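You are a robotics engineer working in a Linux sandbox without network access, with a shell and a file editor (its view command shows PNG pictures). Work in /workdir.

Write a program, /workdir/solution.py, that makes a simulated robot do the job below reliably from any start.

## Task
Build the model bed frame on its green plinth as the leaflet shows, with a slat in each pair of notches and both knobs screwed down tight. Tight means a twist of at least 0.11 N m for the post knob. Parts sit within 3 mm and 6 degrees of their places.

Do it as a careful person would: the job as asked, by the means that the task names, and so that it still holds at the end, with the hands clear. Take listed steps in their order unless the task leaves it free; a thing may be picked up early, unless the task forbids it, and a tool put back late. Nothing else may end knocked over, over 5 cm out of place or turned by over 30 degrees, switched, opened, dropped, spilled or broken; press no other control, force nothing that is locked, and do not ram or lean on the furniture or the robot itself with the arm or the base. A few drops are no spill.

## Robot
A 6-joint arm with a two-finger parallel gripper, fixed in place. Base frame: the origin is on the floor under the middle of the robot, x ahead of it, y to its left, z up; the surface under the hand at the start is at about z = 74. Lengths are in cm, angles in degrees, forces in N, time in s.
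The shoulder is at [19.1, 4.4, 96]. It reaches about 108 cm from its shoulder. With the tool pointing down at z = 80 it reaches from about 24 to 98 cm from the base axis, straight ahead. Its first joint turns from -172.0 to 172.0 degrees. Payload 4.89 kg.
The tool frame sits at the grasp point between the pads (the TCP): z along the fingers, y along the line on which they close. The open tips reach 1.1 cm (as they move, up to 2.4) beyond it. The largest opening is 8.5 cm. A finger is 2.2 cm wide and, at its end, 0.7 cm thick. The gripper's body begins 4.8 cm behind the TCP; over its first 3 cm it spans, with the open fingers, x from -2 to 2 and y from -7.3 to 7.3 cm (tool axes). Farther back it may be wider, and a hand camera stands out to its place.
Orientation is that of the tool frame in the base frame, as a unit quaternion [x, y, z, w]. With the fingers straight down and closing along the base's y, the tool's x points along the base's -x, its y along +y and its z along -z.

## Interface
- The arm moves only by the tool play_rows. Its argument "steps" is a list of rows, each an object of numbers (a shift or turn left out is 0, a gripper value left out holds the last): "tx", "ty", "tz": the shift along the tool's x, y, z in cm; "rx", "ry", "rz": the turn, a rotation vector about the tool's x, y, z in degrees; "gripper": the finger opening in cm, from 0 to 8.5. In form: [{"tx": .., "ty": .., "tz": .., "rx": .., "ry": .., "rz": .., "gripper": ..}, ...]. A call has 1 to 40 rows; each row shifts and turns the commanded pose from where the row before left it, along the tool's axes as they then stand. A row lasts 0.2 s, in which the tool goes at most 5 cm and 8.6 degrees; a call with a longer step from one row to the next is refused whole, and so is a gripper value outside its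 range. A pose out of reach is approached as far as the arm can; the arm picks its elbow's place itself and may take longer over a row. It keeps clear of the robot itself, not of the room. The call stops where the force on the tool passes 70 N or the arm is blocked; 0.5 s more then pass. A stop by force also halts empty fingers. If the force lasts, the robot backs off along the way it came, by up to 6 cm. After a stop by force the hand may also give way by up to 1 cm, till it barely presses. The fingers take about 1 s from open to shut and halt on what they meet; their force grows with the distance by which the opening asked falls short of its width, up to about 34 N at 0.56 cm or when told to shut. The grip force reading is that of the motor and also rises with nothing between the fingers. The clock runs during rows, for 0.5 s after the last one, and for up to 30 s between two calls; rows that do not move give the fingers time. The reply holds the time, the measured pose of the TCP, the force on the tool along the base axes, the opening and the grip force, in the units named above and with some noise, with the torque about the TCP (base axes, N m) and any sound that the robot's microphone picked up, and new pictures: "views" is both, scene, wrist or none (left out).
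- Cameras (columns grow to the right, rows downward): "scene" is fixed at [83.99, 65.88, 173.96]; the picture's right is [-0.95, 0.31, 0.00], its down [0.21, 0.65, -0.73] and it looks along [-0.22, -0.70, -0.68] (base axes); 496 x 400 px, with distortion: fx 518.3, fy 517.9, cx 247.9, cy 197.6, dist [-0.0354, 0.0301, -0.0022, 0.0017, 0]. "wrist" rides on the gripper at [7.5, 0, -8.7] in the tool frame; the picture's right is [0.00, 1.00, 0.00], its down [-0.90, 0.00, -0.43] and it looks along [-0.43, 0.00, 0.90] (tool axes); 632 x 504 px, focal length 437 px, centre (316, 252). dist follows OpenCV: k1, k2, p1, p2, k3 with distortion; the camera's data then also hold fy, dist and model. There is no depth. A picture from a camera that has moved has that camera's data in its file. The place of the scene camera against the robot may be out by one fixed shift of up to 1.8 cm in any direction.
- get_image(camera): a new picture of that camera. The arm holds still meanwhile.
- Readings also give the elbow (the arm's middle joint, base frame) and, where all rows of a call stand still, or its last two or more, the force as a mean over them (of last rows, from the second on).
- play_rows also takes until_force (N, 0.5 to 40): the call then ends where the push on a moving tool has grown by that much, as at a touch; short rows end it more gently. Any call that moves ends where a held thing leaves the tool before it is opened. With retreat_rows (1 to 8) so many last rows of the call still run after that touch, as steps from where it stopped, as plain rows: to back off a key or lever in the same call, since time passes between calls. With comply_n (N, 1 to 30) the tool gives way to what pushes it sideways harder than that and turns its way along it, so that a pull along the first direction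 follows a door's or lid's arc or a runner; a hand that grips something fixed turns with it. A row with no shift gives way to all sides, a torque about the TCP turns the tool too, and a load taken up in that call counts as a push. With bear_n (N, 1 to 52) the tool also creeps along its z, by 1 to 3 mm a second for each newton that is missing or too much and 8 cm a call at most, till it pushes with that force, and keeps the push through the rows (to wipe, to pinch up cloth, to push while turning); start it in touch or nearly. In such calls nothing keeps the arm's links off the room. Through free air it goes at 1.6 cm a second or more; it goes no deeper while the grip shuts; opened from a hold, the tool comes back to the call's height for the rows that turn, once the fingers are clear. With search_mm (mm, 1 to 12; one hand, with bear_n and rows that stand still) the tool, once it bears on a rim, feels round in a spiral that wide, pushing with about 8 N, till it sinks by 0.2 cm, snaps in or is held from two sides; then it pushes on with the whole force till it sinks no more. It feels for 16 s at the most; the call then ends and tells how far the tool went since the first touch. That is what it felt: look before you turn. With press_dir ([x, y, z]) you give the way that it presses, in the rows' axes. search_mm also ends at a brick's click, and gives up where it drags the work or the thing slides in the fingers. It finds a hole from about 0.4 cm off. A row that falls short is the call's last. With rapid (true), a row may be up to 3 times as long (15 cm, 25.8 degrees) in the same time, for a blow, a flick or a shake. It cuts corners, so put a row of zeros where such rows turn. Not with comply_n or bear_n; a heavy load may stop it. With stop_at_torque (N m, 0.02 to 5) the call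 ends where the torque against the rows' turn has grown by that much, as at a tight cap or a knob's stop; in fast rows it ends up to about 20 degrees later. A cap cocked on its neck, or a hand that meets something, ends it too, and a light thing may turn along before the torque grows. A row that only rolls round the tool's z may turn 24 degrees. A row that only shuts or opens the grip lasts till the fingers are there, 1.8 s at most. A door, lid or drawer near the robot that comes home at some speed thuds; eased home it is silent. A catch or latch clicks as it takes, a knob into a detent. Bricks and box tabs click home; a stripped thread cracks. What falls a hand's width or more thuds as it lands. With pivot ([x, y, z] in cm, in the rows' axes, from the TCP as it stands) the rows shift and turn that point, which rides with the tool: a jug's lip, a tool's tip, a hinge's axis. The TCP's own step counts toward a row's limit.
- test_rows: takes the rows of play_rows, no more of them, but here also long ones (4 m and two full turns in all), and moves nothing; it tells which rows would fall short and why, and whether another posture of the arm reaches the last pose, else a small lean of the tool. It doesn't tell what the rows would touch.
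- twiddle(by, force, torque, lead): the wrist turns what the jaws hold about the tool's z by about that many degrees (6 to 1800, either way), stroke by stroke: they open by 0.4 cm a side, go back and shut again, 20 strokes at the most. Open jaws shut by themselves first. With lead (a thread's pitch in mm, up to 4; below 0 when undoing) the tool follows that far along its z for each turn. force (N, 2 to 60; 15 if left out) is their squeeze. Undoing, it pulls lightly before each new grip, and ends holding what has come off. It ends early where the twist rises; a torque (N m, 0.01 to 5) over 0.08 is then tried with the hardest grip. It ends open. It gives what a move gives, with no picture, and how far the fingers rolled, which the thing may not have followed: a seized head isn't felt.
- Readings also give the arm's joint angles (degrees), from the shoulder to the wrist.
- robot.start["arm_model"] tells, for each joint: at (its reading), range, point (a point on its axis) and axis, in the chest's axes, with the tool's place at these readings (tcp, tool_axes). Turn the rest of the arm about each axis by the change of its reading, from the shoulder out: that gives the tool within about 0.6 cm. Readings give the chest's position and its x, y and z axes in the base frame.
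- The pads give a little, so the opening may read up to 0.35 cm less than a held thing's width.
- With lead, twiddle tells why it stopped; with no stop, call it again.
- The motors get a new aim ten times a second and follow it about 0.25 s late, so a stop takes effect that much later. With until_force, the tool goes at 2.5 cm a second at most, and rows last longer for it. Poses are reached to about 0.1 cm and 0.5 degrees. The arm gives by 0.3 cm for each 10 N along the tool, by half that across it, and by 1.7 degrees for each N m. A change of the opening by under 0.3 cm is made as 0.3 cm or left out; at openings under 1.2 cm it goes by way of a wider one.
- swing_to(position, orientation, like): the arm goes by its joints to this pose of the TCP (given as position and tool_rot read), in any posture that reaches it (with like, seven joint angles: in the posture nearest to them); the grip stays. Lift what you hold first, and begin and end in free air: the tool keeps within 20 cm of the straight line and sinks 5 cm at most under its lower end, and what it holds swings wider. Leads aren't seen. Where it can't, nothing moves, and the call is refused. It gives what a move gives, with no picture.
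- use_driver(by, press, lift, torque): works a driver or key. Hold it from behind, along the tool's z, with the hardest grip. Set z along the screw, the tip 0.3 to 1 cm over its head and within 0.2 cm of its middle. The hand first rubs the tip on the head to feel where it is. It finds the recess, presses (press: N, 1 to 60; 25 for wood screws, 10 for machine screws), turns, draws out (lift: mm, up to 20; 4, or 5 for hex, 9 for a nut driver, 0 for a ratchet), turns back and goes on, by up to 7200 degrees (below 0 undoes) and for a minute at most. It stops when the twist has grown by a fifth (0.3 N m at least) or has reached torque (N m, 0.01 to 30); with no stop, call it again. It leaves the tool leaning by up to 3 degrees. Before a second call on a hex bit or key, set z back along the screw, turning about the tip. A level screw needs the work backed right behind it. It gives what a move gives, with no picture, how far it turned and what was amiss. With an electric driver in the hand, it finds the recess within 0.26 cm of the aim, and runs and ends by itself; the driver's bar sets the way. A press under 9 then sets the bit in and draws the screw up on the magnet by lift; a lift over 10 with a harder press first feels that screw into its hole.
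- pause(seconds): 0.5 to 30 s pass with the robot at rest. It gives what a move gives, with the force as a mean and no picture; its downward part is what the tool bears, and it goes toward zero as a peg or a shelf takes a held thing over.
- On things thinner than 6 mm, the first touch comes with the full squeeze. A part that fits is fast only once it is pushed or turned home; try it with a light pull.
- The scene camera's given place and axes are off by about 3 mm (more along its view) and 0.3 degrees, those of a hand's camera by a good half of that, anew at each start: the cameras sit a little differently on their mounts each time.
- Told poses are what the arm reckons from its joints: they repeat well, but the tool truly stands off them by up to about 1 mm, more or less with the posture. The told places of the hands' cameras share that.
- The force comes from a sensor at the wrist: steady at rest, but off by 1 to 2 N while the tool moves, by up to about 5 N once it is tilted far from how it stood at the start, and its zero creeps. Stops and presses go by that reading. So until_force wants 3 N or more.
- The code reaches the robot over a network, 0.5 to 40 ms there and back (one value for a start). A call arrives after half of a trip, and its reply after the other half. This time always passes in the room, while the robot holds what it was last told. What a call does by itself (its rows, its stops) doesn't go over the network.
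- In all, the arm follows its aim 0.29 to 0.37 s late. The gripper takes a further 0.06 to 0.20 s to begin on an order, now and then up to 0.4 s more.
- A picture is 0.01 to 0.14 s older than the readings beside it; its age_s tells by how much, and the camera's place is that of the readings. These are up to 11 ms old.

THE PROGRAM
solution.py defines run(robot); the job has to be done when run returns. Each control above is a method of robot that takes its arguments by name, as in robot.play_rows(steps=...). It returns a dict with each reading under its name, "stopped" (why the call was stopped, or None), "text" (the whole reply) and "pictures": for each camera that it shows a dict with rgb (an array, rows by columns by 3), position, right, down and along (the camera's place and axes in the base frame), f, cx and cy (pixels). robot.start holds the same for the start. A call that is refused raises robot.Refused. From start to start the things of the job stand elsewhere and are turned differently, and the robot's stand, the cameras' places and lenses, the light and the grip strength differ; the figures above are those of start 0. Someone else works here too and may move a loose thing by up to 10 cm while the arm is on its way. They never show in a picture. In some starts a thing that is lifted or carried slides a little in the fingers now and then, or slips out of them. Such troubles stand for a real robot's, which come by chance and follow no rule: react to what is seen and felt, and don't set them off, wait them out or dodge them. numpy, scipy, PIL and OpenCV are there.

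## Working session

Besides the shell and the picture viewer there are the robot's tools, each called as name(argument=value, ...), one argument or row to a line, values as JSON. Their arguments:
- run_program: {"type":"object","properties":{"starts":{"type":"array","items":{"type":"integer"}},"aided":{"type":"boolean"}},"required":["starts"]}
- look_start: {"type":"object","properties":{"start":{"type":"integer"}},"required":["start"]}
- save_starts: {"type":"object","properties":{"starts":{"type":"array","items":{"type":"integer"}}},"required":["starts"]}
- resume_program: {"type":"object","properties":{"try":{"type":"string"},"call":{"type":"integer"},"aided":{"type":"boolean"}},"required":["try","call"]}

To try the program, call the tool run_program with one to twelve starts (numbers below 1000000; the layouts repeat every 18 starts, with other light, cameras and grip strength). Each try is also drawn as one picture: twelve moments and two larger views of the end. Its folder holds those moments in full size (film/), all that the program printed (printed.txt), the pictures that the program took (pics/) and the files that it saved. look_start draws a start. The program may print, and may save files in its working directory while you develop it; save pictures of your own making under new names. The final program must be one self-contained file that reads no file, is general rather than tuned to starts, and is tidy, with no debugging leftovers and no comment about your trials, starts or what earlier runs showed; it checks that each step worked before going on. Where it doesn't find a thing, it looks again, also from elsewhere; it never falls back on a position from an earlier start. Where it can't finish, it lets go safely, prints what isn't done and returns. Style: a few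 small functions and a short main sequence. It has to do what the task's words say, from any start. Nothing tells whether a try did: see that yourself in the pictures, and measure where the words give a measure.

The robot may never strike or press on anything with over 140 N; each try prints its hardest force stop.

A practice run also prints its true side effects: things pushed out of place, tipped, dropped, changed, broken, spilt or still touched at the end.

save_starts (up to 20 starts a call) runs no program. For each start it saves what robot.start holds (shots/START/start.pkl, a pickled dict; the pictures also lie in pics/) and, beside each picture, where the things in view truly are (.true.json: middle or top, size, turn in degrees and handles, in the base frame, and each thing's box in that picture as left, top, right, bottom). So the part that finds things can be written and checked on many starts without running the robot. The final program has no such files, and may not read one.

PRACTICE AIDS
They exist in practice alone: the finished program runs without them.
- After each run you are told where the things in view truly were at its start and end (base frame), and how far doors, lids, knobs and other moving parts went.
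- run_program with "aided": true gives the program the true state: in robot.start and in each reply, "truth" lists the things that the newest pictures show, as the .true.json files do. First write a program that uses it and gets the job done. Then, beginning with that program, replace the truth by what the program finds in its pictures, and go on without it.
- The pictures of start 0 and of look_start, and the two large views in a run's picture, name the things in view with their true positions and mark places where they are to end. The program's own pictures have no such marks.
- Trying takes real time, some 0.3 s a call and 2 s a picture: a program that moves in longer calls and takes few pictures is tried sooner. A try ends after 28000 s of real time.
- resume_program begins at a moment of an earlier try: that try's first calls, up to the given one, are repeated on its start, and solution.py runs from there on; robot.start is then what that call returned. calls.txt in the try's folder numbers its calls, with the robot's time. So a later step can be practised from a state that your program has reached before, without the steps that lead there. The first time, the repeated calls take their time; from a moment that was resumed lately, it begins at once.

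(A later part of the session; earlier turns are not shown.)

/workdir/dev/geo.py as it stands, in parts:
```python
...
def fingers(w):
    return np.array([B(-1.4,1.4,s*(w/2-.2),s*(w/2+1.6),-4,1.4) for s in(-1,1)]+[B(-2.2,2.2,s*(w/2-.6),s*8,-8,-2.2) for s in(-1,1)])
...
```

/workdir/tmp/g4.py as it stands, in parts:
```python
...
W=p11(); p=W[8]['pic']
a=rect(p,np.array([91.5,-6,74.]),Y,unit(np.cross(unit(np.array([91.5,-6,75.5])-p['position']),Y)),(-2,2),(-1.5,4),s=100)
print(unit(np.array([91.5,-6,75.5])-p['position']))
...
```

View /workdir/tmp/a.png

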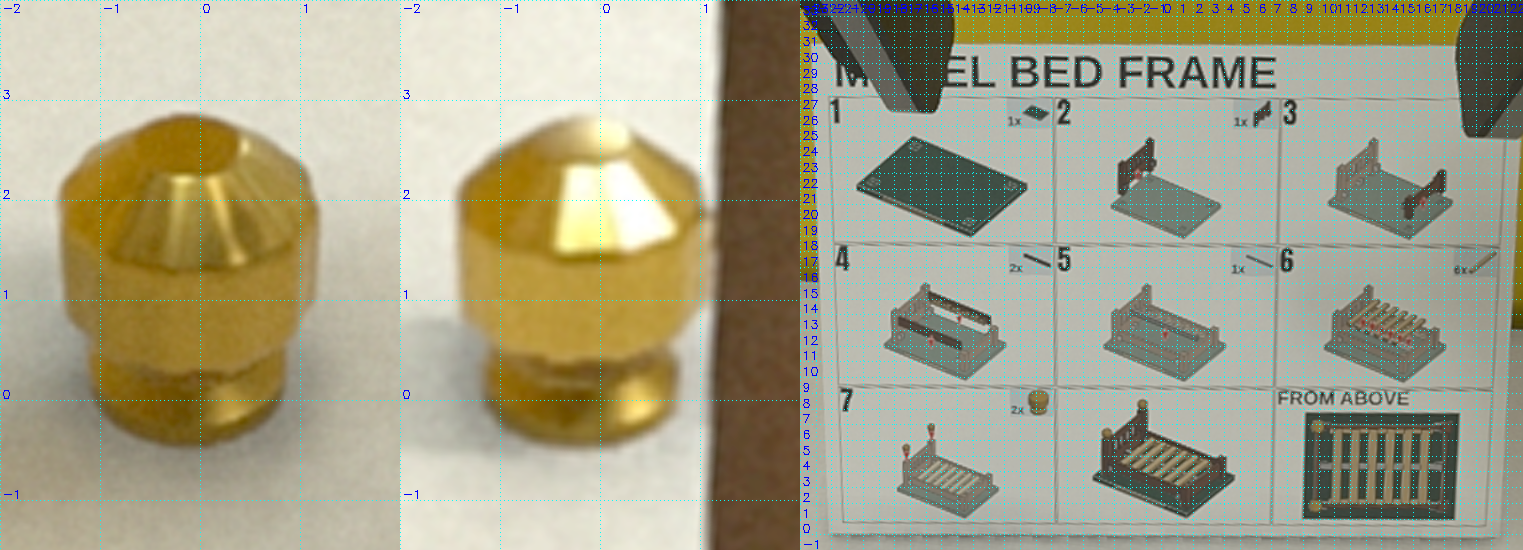

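```bash
cd /workdir; cat > dev/a_geom.py <<'E'
"""Builds the model bed frame on its plinth: headboard, footboard, rails, beam, slats, knobs.

Every thing is a small model made of boxes. Colour finds it roughly in the hand camera's pictures,
its edges then fix it closely: on the table, in the fingers and on the bed. Lengths are in cm.
"""
from itertools import product

import cv2
import numpy as np
from numpy.linalg import inv, norm
from scipy.spatial.transform import Rotation

TABLE = 74.0
X, Y, Z = np.eye(3)
SIDES = (-1, 1)


class Trouble(Exception):
    """A step did not work."""


# ------------------------------------------------------------------ poses

def pose(shift=(0, 0, 0), turn=(0, 0, 0)):
    """A 4x4 pose from a shift and a rotation vector in degrees."""
    T = np.eye(4)
    T[:3] = np.c_[Rotation.from_rotvec(np.array(turn, float), degrees=True).as_matrix(), shift]
    return T


def frame(origin, x, z):
    return np.vstack([np.c_[x, np.cross(z, x), z, origin], [0, 0, 0, 1]])


def turn_of(T):
    return Rotation.from_matrix(T[:3, :3]).as_rotvec(degrees=True)


def apply(T, points):
    return points @ T[:3, :3].T + T[:3, 3]


def unit(v):
    return v / norm(v, axis=-1, keepdims=True)


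def heading(degrees):
    return pose(turn=degrees * Z)[:3, 0]


def bearing(v):
    return np.degrees(np.arctan2(v[1], v[0]))


def pointing_down(position, yaw):
    """The tool pointing down, with its camera looking toward the given heading."""
    return frame(position, -heading(yaw), -Z)


E
cat > dev/b_shapes.py <<'E'
# ------------------------------------------------------------------ shapes

def box(x, y, z):
    """A box from its three ranges; a single number stands for that much to either side of zero."""
    return np.sort([r if np.ndim(r) else (-r, r) for r in (x, y, z)]).T.astype(float)


def around(middle, half):
    return middle - half, middle + half


def gaps(boxes, points):
    """Each point's distance from the nearest box, below zero inside one."""
    beyond = np.maximum(boxes[:, 0] - points[:, None], points[:, None] - boxes[:, 1])
    return (norm(np.maximum(beyond, 0), axis=2) + np.minimum(beyond.max(2), 0)).min(1)


def hidden(boxes, eye, points):
    """Whether a box stands between each point and the eye."""
    rays = (eye - points + 1e-9)[:, None]
    a, b = (boxes[:, 0] + 0.02 - points[:, None]) / rays, (boxes[:, 1] - 0.02 - points[:, None]) / rays
    return (np.minimum(a, b).max(2).clip(0) < np.maximum(a, b).min(2).clip(max=1)).any(1)


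def skin(boxes, spacing=0.8):
    """Points all over the faces of some boxes."""
    points = []
    for low, high in boxes:
        grid = np.array(list(product(*[np.linspace(a, b, int((b - a) / spacing) + 2) for a, b in zip(low, high)])))
        points.append(grid[((grid == low) | (grid == high)).any(1)])
    return np.vstack(points)


def box_edges(boxes, spacing=0.3):
    """Points on the outer edges of a body made of boxes, each with its edge's direction."""
    edges = []
    for (low, high), axis, corner in product(boxes, range(3), product((0, 1), repeat=2)):
        count = max(1, int((high - low)[axis] / spacing))
        along, u, v = np.roll(np.eye(3), -axis, axis=0)
        points = low + (high - low) * (np.outer(np.arange(0.5, count) / count, along) + np.array([u, v]).T @ corner)
        filled = sum(gaps(boxes, points + 0.02 * (i * u + j * v)) < 0 for i, j in product(SIDES, SIDES))
        edges += [(point, along) for point in points[filled == 1]]
    return edges


def ring(radius, height):
    return [(radius * heading(a) + height * Z, heading(a + 90)) for a in range(0, 360, 6)]


def board(height, *panels):
    """Two posts with panels between them, and three brackets on the +y side."""
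    boxes = [*panels, box(0.66, (0.4, 2), (2.3, 2.6))]
    for side in SIDES:
        boxes += [box(around(8 * side, 1), 1, (0, height)), box(around(8 * side, 0.46), (1, 2.4), (2.7, 3)),
                  box((0.66 * side, 0.91 * side), (0.4, 2), (2.3, 3.7))]
        boxes += [box(around(8 * side + 0.59 * wall, 0.13), (1, 2.4), (2.7, 4.6)) for wall in SIDES]
    return boxes


def stripes(*limits):
    return zip(limits[::2], limits[1::2])


NOTCHES = 3.4 * (np.arange(6) - 2.5)
BOXES = {name: np.array(boxes) for name, boxes in {
    "plinth": [box(15, 10.8, (0, 0.8))]
    + [box(x, 10.8, (0.8, 1.8)) for x in stripes(-15, -13.56, -11.44, 11.44, 13.56, 15)]
    + [box(around(12.5 * end, 1.06), y, (0.8, 1.8))
       for end in SIDES for y in stripes(-10.8, -9.06, -6.94, 6.94, 9.06, 10.8)],
    "headboard": board(12.5, box(7, 0.4, (2.2, 6.2)), box(7, 0.4, (10, 11.8)),
                       *[box(around(2.4 * k, 0.5), 0.27, (6.2, 10)) for k in range(-2, 3)],
                       *[box(around(8 * side, 0.25), 0.25, (12.5, 13.6)) for side in SIDES]),
    "footboard": board(7.2, box(7, 0.4, (2.2, 6.8))),
    "rail": [box(11.4, 0.4, (0, 3)), box(10, (0.4, 1.3), (0, 1.2))]
    + [box(x, (0.4, 1.3), (1.2, 1.8)) for x in stripes(-10, *np.ravel([around(n, 0.86) for n in NOTCHES]), 10)],
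    "beam": [box(12, 0.6, (0, 1.6))],
    "slat": [box(7.5, 0.8, (0, 0.9))],
    "knob": [box(0.7, 0.7, (0, 1.25)), box(1.1, 0.5, (1.25, 2.3)), box(0.5, 1.1, (1.25, 2.3)),
             box(0.86, 0.86, (1.25, 2.3)), box(0.35, 0.35, (2.3, 2.9))],
    "leaflet": [box(21, (0.577 * z - 9.9, 9.7), (z, z + 2.05)) for z in np.arange(13) * 2.05],
}.items()}
EDGES = {name: np.array(box_edges(boxes)) for name, boxes in BOXES.items()}
EDGES["knob"] = np.array(ring(1.22, 2.3) + ring(1.22, 1.25) + ring(0.5, 2.9))
SKINS = {name: skin(boxes) for name, boxes in BOXES.items()}


def hand_boxes(opening):
    """The gripper, its linkage and its camera, in the tool frame."""
    half, tip = opening / 2, 2.4 - 1.3 * (opening / 8.5) ** 3
    boxes = [box(2, 3.8, (-9, -4.8)), box(3.8, 3.8, (-20, -9)),
             box((5.5, 10.3), 2.5, (-12.5, -7.8)), box((-5.4, -3), 2.2, (-13, -7.7))]
    for side in SIDES:
        boxes += [box(1.1, (side * half, side * (half + 0.7)), (tip - 0.7, tip)),
                  box(1.1, (side * half, side * (half + 1.4)), (tip - 3.8, tip - 0.7))]
        boxes += [box(2, (side * half, side * min(half + 2.9 + 0.55 * k, 7.3)), around(tip - 4.3 - k, 0.5))
                  for k in range(7)]
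    return np.array(boxes)


class Thing:
    def __init__(self, name, where):
        self.name, self.pose, self.boxes = name, where, BOXES[name]

    @property
    def position(self):
        return self.pose[:3, 3]


E
cat > dev/c_arm.py <<'E'
# ------------------------------------------------------------------ the arm

BASE, SIDE_STEP, HAND, WRIST, ARM = np.array([6.0, 0, 96]), 13.4, 24.2, 10.0, 81.7
MOUNT = frame([7.5, 0, -8.76], Y, unit(np.array([-0.4313, 0, 0.9022])))


def wrist(position, z):
    """The middles of the wrist's three housings, and the tool's x when the last joint reads zero."""
    last = position - HAND * z
    swing = bearing(last - BASE) - np.degrees(np.arcsin(SIDE_STEP / norm((last - BASE)[:2])))
    left = heading(swing + 90)
    back = unit(np.cross(left, z))
    return np.array([last, last + WRIST * back, last + WRIST * back - SIDE_STEP * left]), back


def roll_of(T):
    back = wrist(T[:3, 3], T[:3, 2])[1]
    return np.degrees(np.arctan2(-back @ T[:3, 1], back @ T[:3, 0]))


def stretch(T):
    return norm(wrist(T[:3, 3], T[:3, 2])[0][2] - BASE)


def reachable(T):
    return 28 < stretch(T) < ARM - 0.25 and abs(roll_of(T)) < 172


def between(A, B, step=4.0):
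    """Poses along the straight way from A to B, the last joint keeping within its range."""
    a, b = roll_of(A), roll_of(B)
    lean = np.degrees(np.arccos(np.clip(A[:3, 2] @ B[:3, 2], -1, 1)))
    shift = norm(B[:3, 3] - A[:3, 3])
    count = int(max(shift / step, (abs(b - a) + lean + shift) / 6)) + 1
    way = []
    for share in np.arange(1, count + 1) / count:
        mixed = A + share * (B - A)
        position, z = mixed[:3, 3], unit(mixed[:3, 2])
        way.append(frame(position, wrist(position, z)[1], z) @ pose(turn=(a + share * (b - a)) * Z))
    return way


class Arm:
    def __init__(self, robot):
        self.robot, self.mount = robot, MOUNT
        self.read(robot.start)

    def read(self, reply):
        self.reply, self.width = reply, reply["grip_width"]
        self.tool = pose(reply["position"], Rotation.from_quat(reply["tool_rot"]).as_rotvec(degrees=True))
        return reply["stopped"]

    def follow(self, way, **options):
        """Plays one row for each pose; returns why the arm was stopped, if it was."""
        steps = [inv(A) @ B for A, B in zip([self.tool] + way, way)]
        rows = [dict(zip(("tx", "ty", "tz", "rx", "ry", "rz"), map(float, [*T[:3, 3], *turn_of(T)]))) for T in steps]
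        for first in range(0, len(rows), 40):
            if self.read(self.robot.play_rows(steps=rows[first:first + 40], **options)):
                return self.reply["stopped"]
        return None

    def move(self, *goals, step=4.0, **options):
        way = [self.tool]
        for goal in goals:
            way += between(way[-1], goal, step)
        return self.follow(way[1:], **options)

    def settle(self, goal):
        """The arm's aim moves in steps of 0.1 cm and half a degree: takes the nearest one."""
        for _ in range(2):
            shift = np.round((goal - self.tool)[:3, 3] / 0.1) * 0.1
            turn = np.round(turn_of(goal @ inv(self.tool)) / 0.5) * 0.5
            if shift[:2].any() or turn.any():
                aim = pose(turn=turn) @ self.tool
                aim[:3, 3] = self.tool[:3, 3] + shift
                self.move(aim)

    def grip(self, opening):
        self.read(self.robot.play_rows(steps=[{"gripper": float(opening)}]))

    def look(self):
        return View(self.robot.get_image(camera="wrist")["pictures"]["wrist"], self)


E
cat > dev/d_edges.py <<'E'
# ------------------------------------------------------------------ fixing things by their edges

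class View:
    """A picture of the hand camera, with the hand's pose as it was taken."""

    def __init__(self, picture, arm):
        self.arm, self.hand = arm, hand_boxes(arm.width)[4:]
        self.hand = self.hand + np.array([[-0.15], [0.15]])
        self.rgb = cv2.GaussianBlur(picture["rgb"].astype(np.float32), (0, 0), 0.7)
        self.f, self.centre = picture["f"], np.array([picture["cx"], picture["cy"]]) - 0.5
        self.tool = frame(picture["position"], picture["right"], picture["along"]) @ inv(MOUNT)
        self.tool[:3, 3] = arm.tool[:3, 3]

    @property
    def camera(self):
        return self.tool @ self.arm.mount

    def project(self, points):
        seen = apply(inv(self.camera), points)
        return self.centre + self.f * seen[..., :2] / seen[..., 2:].clip(0.5)

    def sees(self, points, things):
        """Whether each point lies in the picture, hidden by neither a thing nor the fingers."""
        pixels, eye = self.project(points), self.camera[:3, 3]
        clear = ((pixels > 4) & (pixels < np.array(self.rgb.shape[1::-1]) - 5)).all(1)
        for boxes, where in [(self.hand, self.tool)] + [(thing.boxes, thing.pose) for thing in things]:
            clear[clear] = ~hidden(boxes, apply(inv(where), eye), apply(inv(where), points[clear]))
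        return clear

    def edges(self, group, things, reach):
        """For the group's visible edge points: their places, their pixel shifts across the edge
        for each cm that they move, and the picture's contrast along that line in half pixels."""
        points = np.vstack([apply(thing.pose, EDGES[thing.name][:, 0]) for thing in group])
        along = np.vstack([EDGES[thing.name][:, 1] @ thing.pose[:3, :3].T for thing in group])
        clear = self.sees(points, things)
        points, along = points[clear], along[clear]
        pixels = self.project(points)
        tangent = unit(self.project(points + 0.01 * along) - pixels + 1e-9)
        normal = tangent[:, ::-1] * (1, -1)
        slopes = np.stack([((self.project(points + 0.01 * e) - pixels) * normal).sum(1) * 100 for e in (X, Y, Z)], 1)
        line = pixels[:, None] + np.arange(-reach - 0.5, reach + 0.6, 0.5)[:, None] * normal[:, None]
        colours = np.zeros(line.shape[:2] + (3,))
        for offset in (-1.5, 0, 1.5) if len(points) else ():
            spots = (line + offset * tangent[:, None]).astype(np.float32)
            colours += cv2.remap(self.rgb, spots, None, cv2.INTER_CUBIC, borderMode=cv2.BORDER_REPLICATE) / 3
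        return points, slopes, norm(colours[:, 2:] - colours[:, :-2], axis=2)


def levers(where, points, slopes):
    """Pixel shifts of edge points for each cm and degree that they move in the given frame."""
    slopes = slopes @ where[:3, :3]
    return np.hstack([slopes, np.radians(np.cross(apply(inv(where), points), slopes))])


def nearest_edges(contrast):
    """How many pixels off its line's middle each point's edge lies, and how far to trust it."""
    offsets = (np.arange(contrast.shape[1]) - contrast.shape[1] // 2)[1:-1] / 2
    before, here, after = contrast[:, :-2], contrast[:, 1:-1], contrast[:, 2:]
    peaks = here * (here > before) * (here >= after)
    best = np.arange(len(here)), (peaks * np.exp(-(offsets / offsets[-1]) ** 2)).argmax(1)
    fine = 0.25 * (before - after)[best] / (before - 2 * here + after)[best].clip(max=-1e-6)
    return offsets[best[1]] + fine.clip(-0.25, 0.25), np.interp(peaks[best], (3, 15), (0, 1))


def solve(J, offsets, trust, spread, moved, tolerance):
    """The small move that best explains the offsets, held back by how far it is expected to go."""
    step, stiffness = np.zeros(J.shape[1]), 4 / np.square(spread)
    for _ in range(8):
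        weights = trust / (1 + ((J @ step - offsets) / tolerance) ** 2)
        step = np.linalg.solve(J.T @ (J * weights[:, None]) + np.diag(stiffness),
                               J.T @ (weights * offsets) - stiffness * moved)
    return step


def search(J, contrast, spread):
    """The move within the spread that lays most edge points on edges of the picture."""
    strength, dice = contrast / (contrast + 10), np.random.default_rng(0)
    best, last = np.zeros(6), contrast.shape[1] - 1
    for share in (1, 0.35, 0.12):
        tries = np.vstack([best, best + share * spread * dice.uniform(-1, 1, (1500, 6))])
        columns = np.rint(2 * tries @ J.T + last / 2).astype(int).clip(0, last)
        best = tries[strength[np.arange(len(J)), columns].sum(1).argmax()]
    return best


def fit(group, views, things, spread):
    """Moves the group as one body, in its first member's frame, till its edges match the views.
    Returns the share of its visible edge points that lie on edges."""
    spread, moved = np.maximum(spread, 1e-4), np.zeros(6)
    for reach in ([40] if spread[:3].max() > 0.15 else []) + [4, 3, 2]:
        found = [view.edges(group, things, reach) for view in views]
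        points, slopes, contrast = (np.concatenate(column) for column in zip(*found))
        if len(points) < 12:
            return 0.0
        anchor = group[0].pose
        J = levers(anchor, points, slopes)
        if reach > 4:
            some = slice(None, None, len(J) // 500 + 1)
            step = search(J[some], contrast[some], spread)
        else:
            offsets, trust = nearest_edges(contrast)
            step = solve(J, offsets, trust, spread, moved, reach / 4)
        moved += step
        change = anchor @ pose(step[:3], step[3:]) @ inv(anchor)
        for thing in group:
            thing.pose = change @ thing.pose
    return np.mean((abs(J @ step - offsets) < 1.2) * (trust > 0.1))


def calibrate(arm, plinth, views):
    """Finds how the camera sits on its mount from views all round the plinth."""
    spread, moved = np.array([0.3, 0.3, 0.4, 0.05, 0.05, 0.05, 2, 2, 1e-4, 1e-4, 1e-4, 2]), np.zeros(12)
    for reach in (8, 6, 4, 3, 2):
        found = [view.edges([plinth], [plinth], reach) for view in views]
        J = np.vstack([np.hstack([-levers(view.camera, points, slopes), levers(plinth.pose, points, slopes)])
                       for view, (points, slopes, _) in zip(views, found)])
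        offsets, trust = nearest_edges(np.vstack([contrast for *_, contrast in found]))
        step = solve(J, offsets, trust / 10, spread, moved, reach / 3)
        moved += step
        arm.mount = arm.mount @ pose(step[:3], step[3:6])
        plinth.pose = plinth.pose @ pose(step[6:9], step[9:])
    return np.mean((abs(J @ step - offsets) < 1.2) * (trust > 0.1))


E
cat > dev/util.py <<'E'
import sys,pickle,glob,time,types
import numpy as np
np.set_printoptions(precision=3,suppress=True,linewidth=180)
def lib(*names):
    src=''.join(open(f).read() for f in sorted(glob.glob('/workdir/dev/[a-h]_*.py')))
    m=types.ModuleType('lib'); exec(compile(src,'lib','exec'),m.__dict__); return m
L=lib(); globals().update({k:v for k,v in L.__dict__.items() if not k.startswith('__')})
NAMES={'model plinth':'plinth','model headboard':'headboard','model footboard':'footboard','side rail':'rail','center beam':'beam','bed slat':'slat','post knob':'knob','bed frame leaflet':'leaflet'}
def truth_thing(t):
    k=NAMES[t['name']]; y=t['yaw']+{'headboard':-90,'footboard':-90,'slat':90}.get(k,0)
    return Thing(k,pose([*t['centre'][:2],74],y*Z)@pose([0,-{'headboard':.7,'footboard':.7,'rail':.45}.get(k,0),0]))
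class FakeArm:
    def __init__(s): s.mount=MOUNT
def load(i):
    V=pickle.load(open(f'/workdir/data/survey{i}.pkl','rb')); arm=FakeArm(); views=[]
    for v in V:
        arm.tool,arm.width=v['tool'],v['width']; views.append(View(v['pic'],arm))
    tr=[]
    for v in V:
        for t in v['truth']:
            if not any(t['name']==u['name'] and t['centre']==u['centre'] for u in tr): tr.append(t)
    return arm,views,[truth_thing(t) for t in tr]
def overlay(view,things,scale=1,blockers=None):
    im=cv2.resize(view.rgb[...,::-1].clip(0,255).astype(np.uint8),None,fx=scale,fy=scale,interpolation=cv2.INTER_CUBIC)
    for t in things:
        P=apply(t.pose,EDGES[t.name][:,0]); P=P[view.sees(P,blockers or things)]
        for u in (view.project(P)+.5)*scale-.5: im[int(round(u[1])),int(round(u[0]))]=(0,255,0)
    return im
E
cat > tmp/t1.py <<'E'
import sys; sys.path.insert(0,'/workdir/dev')
from util import *
rng=np.random.default_rng(1)
for i in range(0,18,3):
    arm,V,T=load(i); pl=T[0]; t0=time.time()
    true=pl.pose.copy(); pl.pose=pl.pose@pose([.3,-.3,0],1.5*Z)
    q0=fit([pl],V,[pl],(.6,.6,0,0,0,3))
    q=calibrate(arm,pl,V); M=inv(MOUNT)@arm.mount
    print(i,len(T),round(q0,2),round(q,2),M[:3,3],turn_of(M),(pl.pose-true)[:2,3],round(time.time()-t0,1))
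    out=[]
    for t in T[1:]:
        if t.name=='leaflet': continue
        true=t.pose.copy(); t.pose=t.pose@pose([*rng.uniform(-.4,.4,2),0],rng.uniform(-3,3)*Z)
        q=fit([t],V[:5],[x for x in T if x.name!='leaflet'],(.6,.6,0,0,0,4*(t.name!='knob')))
        e=inv(true)@t.pose; out.append('%s %.2f/%.2f,%.1f'%(t.name[:2],q,norm(e[:2,3]),turn_of(e)[2]))
    print('  ',' '.join(out),round(time.time()-t0,1))
E
python3 tmp/t1.py
```

```text
0 15 0.79 0.97 [-0.053 -0.049 -0.03 ] [ 0.017 -0.008 -0.015] [ 0.024 -0.051] 1.0
   he 0.80/0.16,0.6 fo 0.89/0.06,0.5 ra 0.95/0.06,-0.3 ra 0.96/0.13,0.4 be 0.98/0.02,0.5 sl 0.85/0.07,-0.3 sl 0.99/0.04,0.3 sl 0.85/0.05,-0.4 sl 0.93/0.03,0.4 sl 0.85/0.06,-0.3 sl 0.99/0.10,0.2 kn 0.86/0.07,2.5 kn 0.87/0.05,-0.2 2.8
3 15 0.59 0.93 [ 0.075 -0.088  0.245] [ 0.021 -0.006  0.002] [0.055 0.183] 0.5
   he 0.82/0.18,-0.4 fo 0.80/0.12,0.4 ra 0.92/0.14,0.2 ra 0.94/0.17,-0.1 be 0.89/0.09,-0.3 sl 0.94/0.06,-0.1 sl 0.99/0.16,-0.2 sl 0.99/0.12,0.4 sl 0.96/0.07,0.1 sl 0.96/0.15,0.2 sl 0.97/0.08,0.2 kn 0.86/0.14,0.5 kn 0.80/0.22,2.5 2.7
6 15 0.63 0.87 [ 0.091 -0.055 -0.15 ] [0.013 0.018 0.027] [ 0.009 -0.192] 0.9
   he 0.80/0.32,-0.6 fo 0.67/0.25,0.0 ra 0.86/0.26,0.3 ra 0.80/0.28,-0.5 be 0.76/0.33,1.1 sl 0.93/0.38,0.5 sl 0.95/0.33,-0.2 sl 0.92/0.31,0.4 sl 0.85/0.55,-0.8 sl 0.99/0.34,-0.1 sl 0.77/0.28,0.2 kn 0.76/0.18,1.6 kn 0.72/0.27,-0.7 3.5
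9 15 0.66 0.96 [-0.015  0.157 -0.218] [ 0.007 -0.005  0.014] [0.09  0.044] 0.8
   he 0.86/0.13,0.2 fo 0.83/0.04,-0.1 ra 0.99/0.13,-0.2 ra 0.93/0.16,0.4 be 0.94/0.11,-0.1 sl 1.00/0.04,0.4 sl 0.95/0.06,0.2 sl 0.84/0.09,0.3 sl 0.99/0.10,-0.4 sl 0.88/0.03,-0.3 sl 0.90/0.12,-0.2 kn 0.95/0.12,-1.2 kn 0.91/0.07,1.4 2.9
12 15 0.66 0.93 [-0.161 -0.009 -0.252] [ 0.016 -0.03   0.023] [ 0.001 -0.094] 0.5
   he 0.83/0.11,0.3 fo 0.83/0.10,0.5 ra 0.94/0.11,0.0 ra 0.97/0.10,0.2 be 0.94/0.10,0.4 sl 0.98/0.17,-0.2 sl 0.92/0.17,0.1 sl 1.00/0.17,-0.2 sl 0.97/0.21,0.4 sl 0.92/0.16,-0.2 sl 0.98/0.15,0.2 kn 0.98/0.10,0.8 kn 0.88/0.04,-2.8 2.4
15 15 0.79 0.92 [0.041 0.096 0.016] [ 0.017 -0.018  0.026] [-0.053 -0.053] 0.5
   he 0.85/0.09,-0.2 fo 0.77/0.02,-0.0 ra 0.94/0.07,-0.1 ra 0.94/0.09,-0.0 be 0.89/0.06,0.1 sl 0.96/0.09,-0.3 sl 0.92/0.07,-0.2 sl 0.99/0.05,0.7 sl 0.89/0.05,-0.1 sl 0.94/0.12,-0.5 sl 0.86/0.03,-0.3 kn 0.95/0.11,-1.8 kn 0.86/0.02,2.7 2.8
```

```bash
cd /workdir; ls; ls dev; cat dev/a_geom.py dev/b_shapes.py
```

```text
data
dev
pics
runs
shots
solution.py
start0
tmp
a_geom.py
b_shapes.py
c_arm.py
core.py
d_edges.py
exp_survey.py
geo.py
util.py
"""Builds the model bed frame on its plinth: headboard, footboard, rails, beam, slats, knobs.

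Every thing is a small model made of boxes. Colour finds it roughly in the hand camera's pictures,
its edges then fix it closely: on the table, in the fingers and on the bed. Lengths are in cm.
"""
from itertools import product

import cv2
import numpy as np
from numpy.linalg import inv, norm
from scipy.spatial.transform import Rotation

TABLE = 74.0
X, Y, Z = np.eye(3)
SIDES = (-1, 1)


class Trouble(Exception):
    """A step did not work."""


# ------------------------------------------------------------------ poses

def pose(shift=(0, 0, 0), turn=(0, 0, 0)):
    """A 4x4 pose from a shift and a rotation vector in degrees."""
    T = np.eye(4)
    T[:3] = np.c_[Rotation.from_rotvec(np.array(turn, float), degrees=True).as_matrix(), shift]
    return T


def frame(origin, x, z):
    return np.vstack([np.c_[x, np.cross(z, x), z, origin], [0, 0, 0, 1]])


def turn_of(T):
    return Rotation.from_matrix(T[:3, :3]).as_rotvec(degrees=True)


def apply(T, points):
    return points @ T[:3, :3].T + T[:3, 3]


def unit(v):
    return v / norm(v, axis=-1, keepdims=True)


def heading(degrees):
    return pose(turn=degrees * Z)[:3, 0]


def bearing(v):
    return np.degrees(np.arctan2(v[1], v[0]))


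def pointing_down(position, yaw):
    """The tool pointing down, with its camera looking toward the given heading."""
    return frame(position, -heading(yaw), -Z)


# ------------------------------------------------------------------ shapes

def box(x, y, z):
    """A box from its three ranges; a single number stands for that much to either side of zero."""
    return np.sort([r if np.ndim(r) else (-r, r) for r in (x, y, z)]).T.astype(float)


def around(middle, half):
    return middle - half, middle + half


def gaps(boxes, points):
    """Each point's distance from the nearest box, below zero inside one."""
    beyond = np.maximum(boxes[:, 0] - points[:, None], points[:, None] - boxes[:, 1])
    return (norm(np.maximum(beyond, 0), axis=2) + np.minimum(beyond.max(2), 0)).min(1)


def hidden(boxes, eye, points):
    """Whether a box stands between each point and the eye."""
    rays = (eye - points + 1e-9)[:, None]
    a, b = (boxes[:, 0] + 0.02 - points[:, None]) / rays, (boxes[:, 1] - 0.02 - points[:, None]) / rays
    return (np.minimum(a, b).max(2).clip(0) < np.maximum(a, b).min(2).clip(max=1)).any(1)


def skin(boxes, spacing=0.8):
    """Points all over the faces of some boxes."""
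    points = []
    for low, high in boxes:
        grid = np.array(list(product(*[np.linspace(a, b, int((b - a) / spacing) + 2) for a, b in zip(low, high)])))
        points.append(grid[((grid == low) | (grid == high)).any(1)])
    return np.vstack(points)


def box_edges(boxes, spacing=0.3):
    """Points on the outer edges of a body made of boxes, each with its edge's direction."""
    edges = []
    for (low, high), axis, corner in product(boxes, range(3), product((0, 1), repeat=2)):
        count = max(1, int((high - low)[axis] / spacing))
        along, u, v = np.roll(np.eye(3), -axis, axis=0)
        points = low + (high - low) * (np.outer(np.arange(0.5, count) / count, along) + np.array([u, v]).T @ corner)
        filled = sum(gaps(boxes, points + 0.02 * (i * u + j * v)) < 0 for i, j in product(SIDES, SIDES))
        edges += [(point, along) for point in points[filled == 1]]
    return edges


def ring(radius, height):
    return [(radius * heading(a) + height * Z, heading(a + 90)) for a in range(0, 360, 6)]


def board(height, *panels):
    """Two posts with panels between them, and three brackets on the +y side."""
    boxes = [*panels, box(0.66, (0.4, 2), (2.3, 2.6))]
    for side in SIDES:
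        boxes += [box(around(8 * side, 1), 1, (0, height)), box(around(8 * side, 0.46), (1, 2.4), (2.7, 3)),
                  box((0.66 * side, 0.91 * side), (0.4, 2), (2.3, 3.7))]
        boxes += [box(around(8 * side + 0.59 * wall, 0.13), (1, 2.4), (2.7, 4.6)) for wall in SIDES]
    return boxes


def stripes(*limits):
    return zip(limits[::2], limits[1::2])


NOTCHES = 3.4 * (np.arange(6) - 2.5)
BOXES = {name: np.array(boxes) for name, boxes in {
    "plinth": [box(15, 10.8, (0, 0.8))]
    + [box(x, 10.8, (0.8, 1.8)) for x in stripes(-15, -13.56, -11.44, 11.44, 13.56, 15)]
    + [box(around(12.5 * end, 1.06), y, (0.8, 1.8))
       for end in SIDES for y in stripes(-10.8, -9.06, -6.94, 6.94, 9.06, 10.8)],
    "headboard": board(12.5, box(7, 0.4, (2.2, 6.2)), box(7, 0.4, (10, 11.8)),
                       *[box(around(2.4 * k, 0.5), 0.27, (6.2, 10)) for k in range(-2, 3)],
                       *[box(around(8 * side, 0.25), 0.25, (12.5, 13.6)) for side in SIDES]),
    "footboard": board(7.2, box(7, 0.4, (2.2, 6.8))),
    "rail": [box(11.4, 0.4, (0, 3)), box(10, (0.4, 1.3), (0, 1.2))]
    + [box(x, (0.4, 1.3), (1.2, 1.8)) for x in stripes(-10, *np.ravel([around(n, 0.86) for n in NOTCHES]), 10)],
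    "beam": [box(12, 0.6, (0, 1.6))],
    "slat": [box(7.5, 0.8, (0, 0.9))],
    "knob": [box(0.7, 0.7, (0, 1.25)), box(1.1, 0.5, (1.25, 2.3)), box(0.5, 1.1, (1.25, 2.3)),
             box(0.86, 0.86, (1.25, 2.3)), box(0.35, 0.35, (2.3, 2.9))],
    "leaflet": [box(21, (0.577 * z - 9.9, 9.7), (z, z + 2.05)) for z in np.arange(13) * 2.05],
}.items()}
EDGES = {name: np.array(box_edges(boxes)) for name, boxes in BOXES.items()}
EDGES["knob"] = np.array(ring(1.22, 2.3) + ring(1.22, 1.25) + ring(0.5, 2.9))
SKINS = {name: skin(boxes) for name, boxes in BOXES.items()}


def hand_boxes(opening):
    """The gripper, its linkage and its camera, in the tool frame."""
    half, tip = opening / 2, 2.4 - 1.3 * (opening / 8.5) ** 3
    boxes = [box(2, 3.8, (-9, -4.8)), box(3.8, 3.8, (-20, -9)),
             box((5.5, 10.3), 2.5, (-12.5, -7.8)), box((-5.4, -3), 2.2, (-13, -7.7))]
    for side in SIDES:
        boxes += [box(1.1, (side * half, side * (half + 0.7)), (tip - 0.7, tip)),
                  box(1.1, (side * half, side * (half + 1.4)), (tip - 3.8, tip - 0.7))]
        boxes += [box(2, (side * half, side * min(half + 2.9 + 0.55 * k, 7.3)), around(tip - 4.3 - k, 0.5))
                  for k in range(7)]
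    return np.array(boxes)


class Thing:
    def __init__(self, name, where):
        self.name, self.pose, self.boxes = name, where, BOXES[name]

    @property
    def position(self):
        return self.pose[:3, 3]
```

```bash
cd /workdir; cat dev/c_arm.py dev/d_edges.py dev/util.py
```

```text
# ------------------------------------------------------------------ the arm

BASE, SIDE_STEP, HAND, WRIST, ARM = np.array([6.0, 0, 96]), 13.4, 24.2, 10.0, 81.7
MOUNT = frame([7.5, 0, -8.76], Y, unit(np.array([-0.4313, 0, 0.9022])))


def wrist(position, z):
    """The middles of the wrist's three housings, and the tool's x when the last joint reads zero."""
    last = position - HAND * z
    swing = bearing(last - BASE) - np.degrees(np.arcsin(SIDE_STEP / norm((last - BASE)[:2])))
    left = heading(swing + 90)
    back = unit(np.cross(left, z))
    return np.array([last, last + WRIST * back, last + WRIST * back - SIDE_STEP * left]), back


def roll_of(T):
    back = wrist(T[:3, 3], T[:3, 2])[1]
    return np.degrees(np.arctan2(-back @ T[:3, 1], back @ T[:3, 0]))


def stretch(T):
    return norm(wrist(T[:3, 3], T[:3, 2])[0][2] - BASE)


def reachable(T):
    return 28 < stretch(T) < ARM - 0.25 and abs(roll_of(T)) < 172


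def between(A, B, step=4.0):
    """Poses along the straight way from A to B, the last joint keeping within its range."""
    a, b = roll_of(A), roll_of(B)
    lean = np.degrees(np.arccos(np.clip(A[:3, 2] @ B[:3, 2], -1, 1)))
    shift = norm(B[:3, 3] - A[:3, 3])
    count = int(max(shift / step, (abs(b - a) + lean + shift) / 6)) + 1
    way = []
    for share in np.arange(1, count + 1) / count:
        mixed = A + share * (B - A)
        position, z = mixed[:3, 3], unit(mixed[:3, 2])
        way.append(frame(position, wrist(position, z)[1], z) @ pose(turn=(a + share * (b - a)) * Z))
    return way


class Arm:
    def __init__(self, robot):
        self.robot, self.mount = robot, MOUNT
        self.read(robot.start)

    def read(self, reply):
        self.reply, self.width = reply, reply["grip_width"]
        self.tool = pose(reply["position"], Rotation.from_quat(reply["tool_rot"]).as_rotvec(degrees=True))
        return reply["stopped"]

    def follow(self, way, **options):
        """Plays one row for each pose; returns why the arm was stopped, if it was."""
        steps = [inv(A) @ B for A, B in zip([self.tool] + way, way)]
        rows = [dict(zip(("tx", "ty", "tz", "rx", "ry", "rz"), map(float, [*T[:3, 3], *turn_of(T)]))) for T in steps]
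        for first in range(0, len(rows), 40):
            if self.read(self.robot.play_rows(steps=rows[first:first + 40], **options)):
                return self.reply["stopped"]
        return None

    def move(self, *goals, step=4.0, **options):
        way = [self.tool]
        for goal in goals:
            way += between(way[-1], goal, step)
        return self.follow(way[1:], **options)

    def settle(self, goal):
        """The arm's aim moves in steps of 0.1 cm and half a degree: takes the nearest one."""
        for _ in range(2):
            shift = np.round((goal - self.tool)[:3, 3] / 0.1) * 0.1
            turn = np.round(turn_of(goal @ inv(self.tool)) / 0.5) * 0.5
            if shift[:2].any() or turn.any():
                aim = pose(turn=turn) @ self.tool
                aim[:3, 3] = self.tool[:3, 3] + shift
                self.move(aim)

    def grip(self, opening):
        self.read(self.robot.play_rows(steps=[{"gripper": float(opening)}]))

    def look(self):
        return View(self.robot.get_image(camera="wrist")["pictures"]["wrist"], self)


# ------------------------------------------------------------------ fixing things by their edges

class View:
    """A picture of the hand camera, with the hand's pose as it was taken."""

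    def __init__(self, picture, arm):
        self.arm, self.hand = arm, hand_boxes(arm.width)[4:]
        self.hand = self.hand + np.array([[-0.15], [0.15]])
        self.rgb = cv2.GaussianBlur(picture["rgb"].astype(np.float32), (0, 0), 0.7)
        self.f, self.centre = picture["f"], np.array([picture["cx"], picture["cy"]]) - 0.5
        self.tool = frame(picture["position"], picture["right"], picture["along"]) @ inv(MOUNT)
        self.tool[:3, 3] = arm.tool[:3, 3]

    @property
    def camera(self):
        return self.tool @ self.arm.mount

    def project(self, points):
        seen = apply(inv(self.camera), points)
        return self.centre + self.f * seen[..., :2] / seen[..., 2:].clip(0.5)

    def sees(self, points, things):
        """Whether each point lies in the picture, hidden by neither a thing nor the fingers."""
        pixels, eye = self.project(points), self.camera[:3, 3]
        clear = ((pixels > 4) & (pixels < np.array(self.rgb.shape[1::-1]) - 5)).all(1)
        for boxes, where in [(self.hand, self.tool)] + [(thing.boxes, thing.pose) for thing in things]:
            clear[clear] = ~hidden(boxes, apply(inv(where), eye), apply(inv(where), points[clear]))
        return clear

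    def edges(self, group, things, reach):
        """For the group's visible edge points: their places, their pixel shifts across the edge
        for each cm that they move, and the picture's contrast along that line in half pixels."""
        points = np.vstack([apply(thing.pose, EDGES[thing.name][:, 0]) for thing in group])
        along = np.vstack([EDGES[thing.name][:, 1] @ thing.pose[:3, :3].T for thing in group])
        clear = self.sees(points, things)
        points, along = points[clear], along[clear]
        pixels = self.project(points)
        tangent = unit(self.project(points + 0.01 * along) - pixels + 1e-9)
        normal = tangent[:, ::-1] * (1, -1)
        slopes = np.stack([((self.project(points + 0.01 * e) - pixels) * normal).sum(1) * 100 for e in (X, Y, Z)], 1)
        line = pixels[:, None] + np.arange(-reach - 0.5, reach + 0.6, 0.5)[:, None] * normal[:, None]
        colours = np.zeros(line.shape[:2] + (3,))
        for offset in (-1.5, 0, 1.5) if len(points) else ():
            spots = (line + offset * tangent[:, None]).astype(np.float32)
            colours += cv2.remap(self.rgb, spots, None, cv2.INTER_CUBIC, borderMode=cv2.BORDER_REPLICATE) / 3
        return points, slopes, norm(colours[:, 2:] - colours[:, :-2], axis=2)


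def levers(where, points, slopes):
    """Pixel shifts of edge points for each cm and degree that they move in the given frame."""
    slopes = slopes @ where[:3, :3]
    return np.hstack([slopes, np.radians(np.cross(apply(inv(where), points), slopes))])


def nearest_edges(contrast):
    """How many pixels off its line's middle each point's edge lies, and how far to trust it."""
    offsets = (np.arange(contrast.shape[1]) - contrast.shape[1] // 2)[1:-1] / 2
    before, here, after = contrast[:, :-2], contrast[:, 1:-1], contrast[:, 2:]
    peaks = here * (here > before) * (here >= after)
    best = np.arange(len(here)), (peaks * np.exp(-(offsets / offsets[-1]) ** 2)).argmax(1)
    fine = 0.25 * (before - after)[best] / (before - 2 * here + after)[best].clip(max=-1e-6)
    return offsets[best[1]] + fine.clip(-0.25, 0.25), np.interp(peaks[best], (3, 15), (0, 1))


def solve(J, offsets, trust, spread, moved, tolerance):
    """The small move that best explains the offsets, held back by how far it is expected to go."""
    step, stiffness = np.zeros(J.shape[1]), 4 / np.square(spread)
    for _ in range(8):
        weights = trust / (1 + ((J @ step - offsets) / tolerance) ** 2)
        step = np.linalg.solve(J.T @ (J * weights[:, None]) + np.diag(stiffness),
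                               J.T @ (weights * offsets) - stiffness * moved)
    return step


def search(J, contrast, spread):
    """The move within the spread that lays most edge points on edges of the picture."""
    strength, dice = contrast / (contrast + 10), np.random.default_rng(0)
    best, last = np.zeros(6), contrast.shape[1] - 1
    for share in (1, 0.35, 0.12):
        tries = np.vstack([best, best + share * spread * dice.uniform(-1, 1, (1500, 6))])
        columns = np.rint(2 * tries @ J.T + last / 2).astype(int).clip(0, last)
        best = tries[strength[np.arange(len(J)), columns].sum(1).argmax()]
    return best


def fit(group, views, things, spread):
    """Moves the group as one body, in its first member's frame, till its edges match the views.
    Returns the share of its visible edge points that lie on edges."""
    spread, moved = np.maximum(spread, 1e-4), np.zeros(6)
    for reach in ([40] if spread[:3].max() > 0.15 else []) + [4, 3, 2]:
        found = [view.edges(group, things, reach) for view in views]
        points, slopes, contrast = (np.concatenate(column) for column in zip(*found))
        if len(points) < 12:
            return 0.0
        anchor = group[0].pose
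        J = levers(anchor, points, slopes)
        if reach > 4:
            some = slice(None, None, len(J) // 500 + 1)
            step = search(J[some], contrast[some], spread)
        else:
            offsets, trust = nearest_edges(contrast)
            step = solve(J, offsets, trust, spread, moved, reach / 4)
        moved += step
        change = anchor @ pose(step[:3], step[3:]) @ inv(anchor)
        for thing in group:
            thing.pose = change @ thing.pose
    return np.mean((abs(J @ step - offsets) < 1.2) * (trust > 0.1))


def calibrate(arm, plinth, views):
    """Finds how the camera sits on its mount from views all round the plinth."""
    spread, moved = np.array([0.3, 0.3, 0.4, 0.05, 0.05, 0.05, 2, 2, 1e-4, 1e-4, 1e-4, 2]), np.zeros(12)
    for reach in (8, 6, 4, 3, 2):
        found = [view.edges([plinth], [plinth], reach) for view in views]
        J = np.vstack([np.hstack([-levers(view.camera, points, slopes), levers(plinth.pose, points, slopes)])
                       for view, (points, slopes, _) in zip(views, found)])
        offsets, trust = nearest_edges(np.vstack([contrast for *_, contrast in found]))
        step = solve(J, offsets, trust / 10, spread, moved, reach / 3)
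        moved += step
        arm.mount = arm.mount @ pose(step[:3], step[3:6])
        plinth.pose = plinth.pose @ pose(step[6:9], step[9:])
    return np.mean((abs(J @ step - offsets) < 1.2) * (trust > 0.1))


import sys,pickle,glob,time,types
import numpy as np
np.set_printoptions(precision=3,suppress=True,linewidth=180)
def lib(*names):
    src=''.join(open(f).read() for f in sorted(glob.glob('/workdir/dev/[a-h]_*.py')))
    m=types.ModuleType('lib'); exec(compile(src,'lib','exec'),m.__dict__); return m
L=lib(); globals().update({k:v for k,v in L.__dict__.items() if not k.startswith('__')})
NAMES={'model plinth':'plinth','model headboard':'headboard','model footboard':'footboard','side rail':'rail','center beam':'beam','bed slat':'slat','post knob':'knob','bed frame leaflet':'leaflet'}
def truth_thing(t):
    k=NAMES[t['name']]; y=t['yaw']+{'headboard':-90,'footboard':-90,'slat':90}.get(k,0)
    return Thing(k,pose([*t['centre'][:2],74],y*Z)@pose([0,-{'headboard':.7,'footboard':.7,'rail':.45}.get(k,0),0]))
class FakeArm:
    def __init__(s): s.mount=MOUNT
def load(i):
    V=pickle.load(open(f'/workdir/data/survey{i}.pkl','rb')); arm=FakeArm(); views=[]
    for v in V:
        arm.tool,arm.width=v['tool'],v['width']; views.append(View(v['pic'],arm))
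    tr=[]
    for v in V:
        for t in v['truth']:
            if not any(t['name']==u['name'] and t['centre']==u['centre'] for u in tr): tr.append(t)
    return arm,views,[truth_thing(t) for t in tr]
def overlay(view,things,scale=1,blockers=None):
    im=cv2.resize(view.rgb[...,::-1].clip(0,255).astype(np.uint8),None,fx=scale,fy=scale,interpolation=cv2.INTER_CUBIC)
    for t in things:
        P=apply(t.pose,EDGES[t.name][:,0]); P=P[view.sees(P,blockers or things)]
        for u in (view.project(P)+.5)*scale-.5: im[int(round(u[1])),int(round(u[0]))]=(0,255,0)
    return im
```

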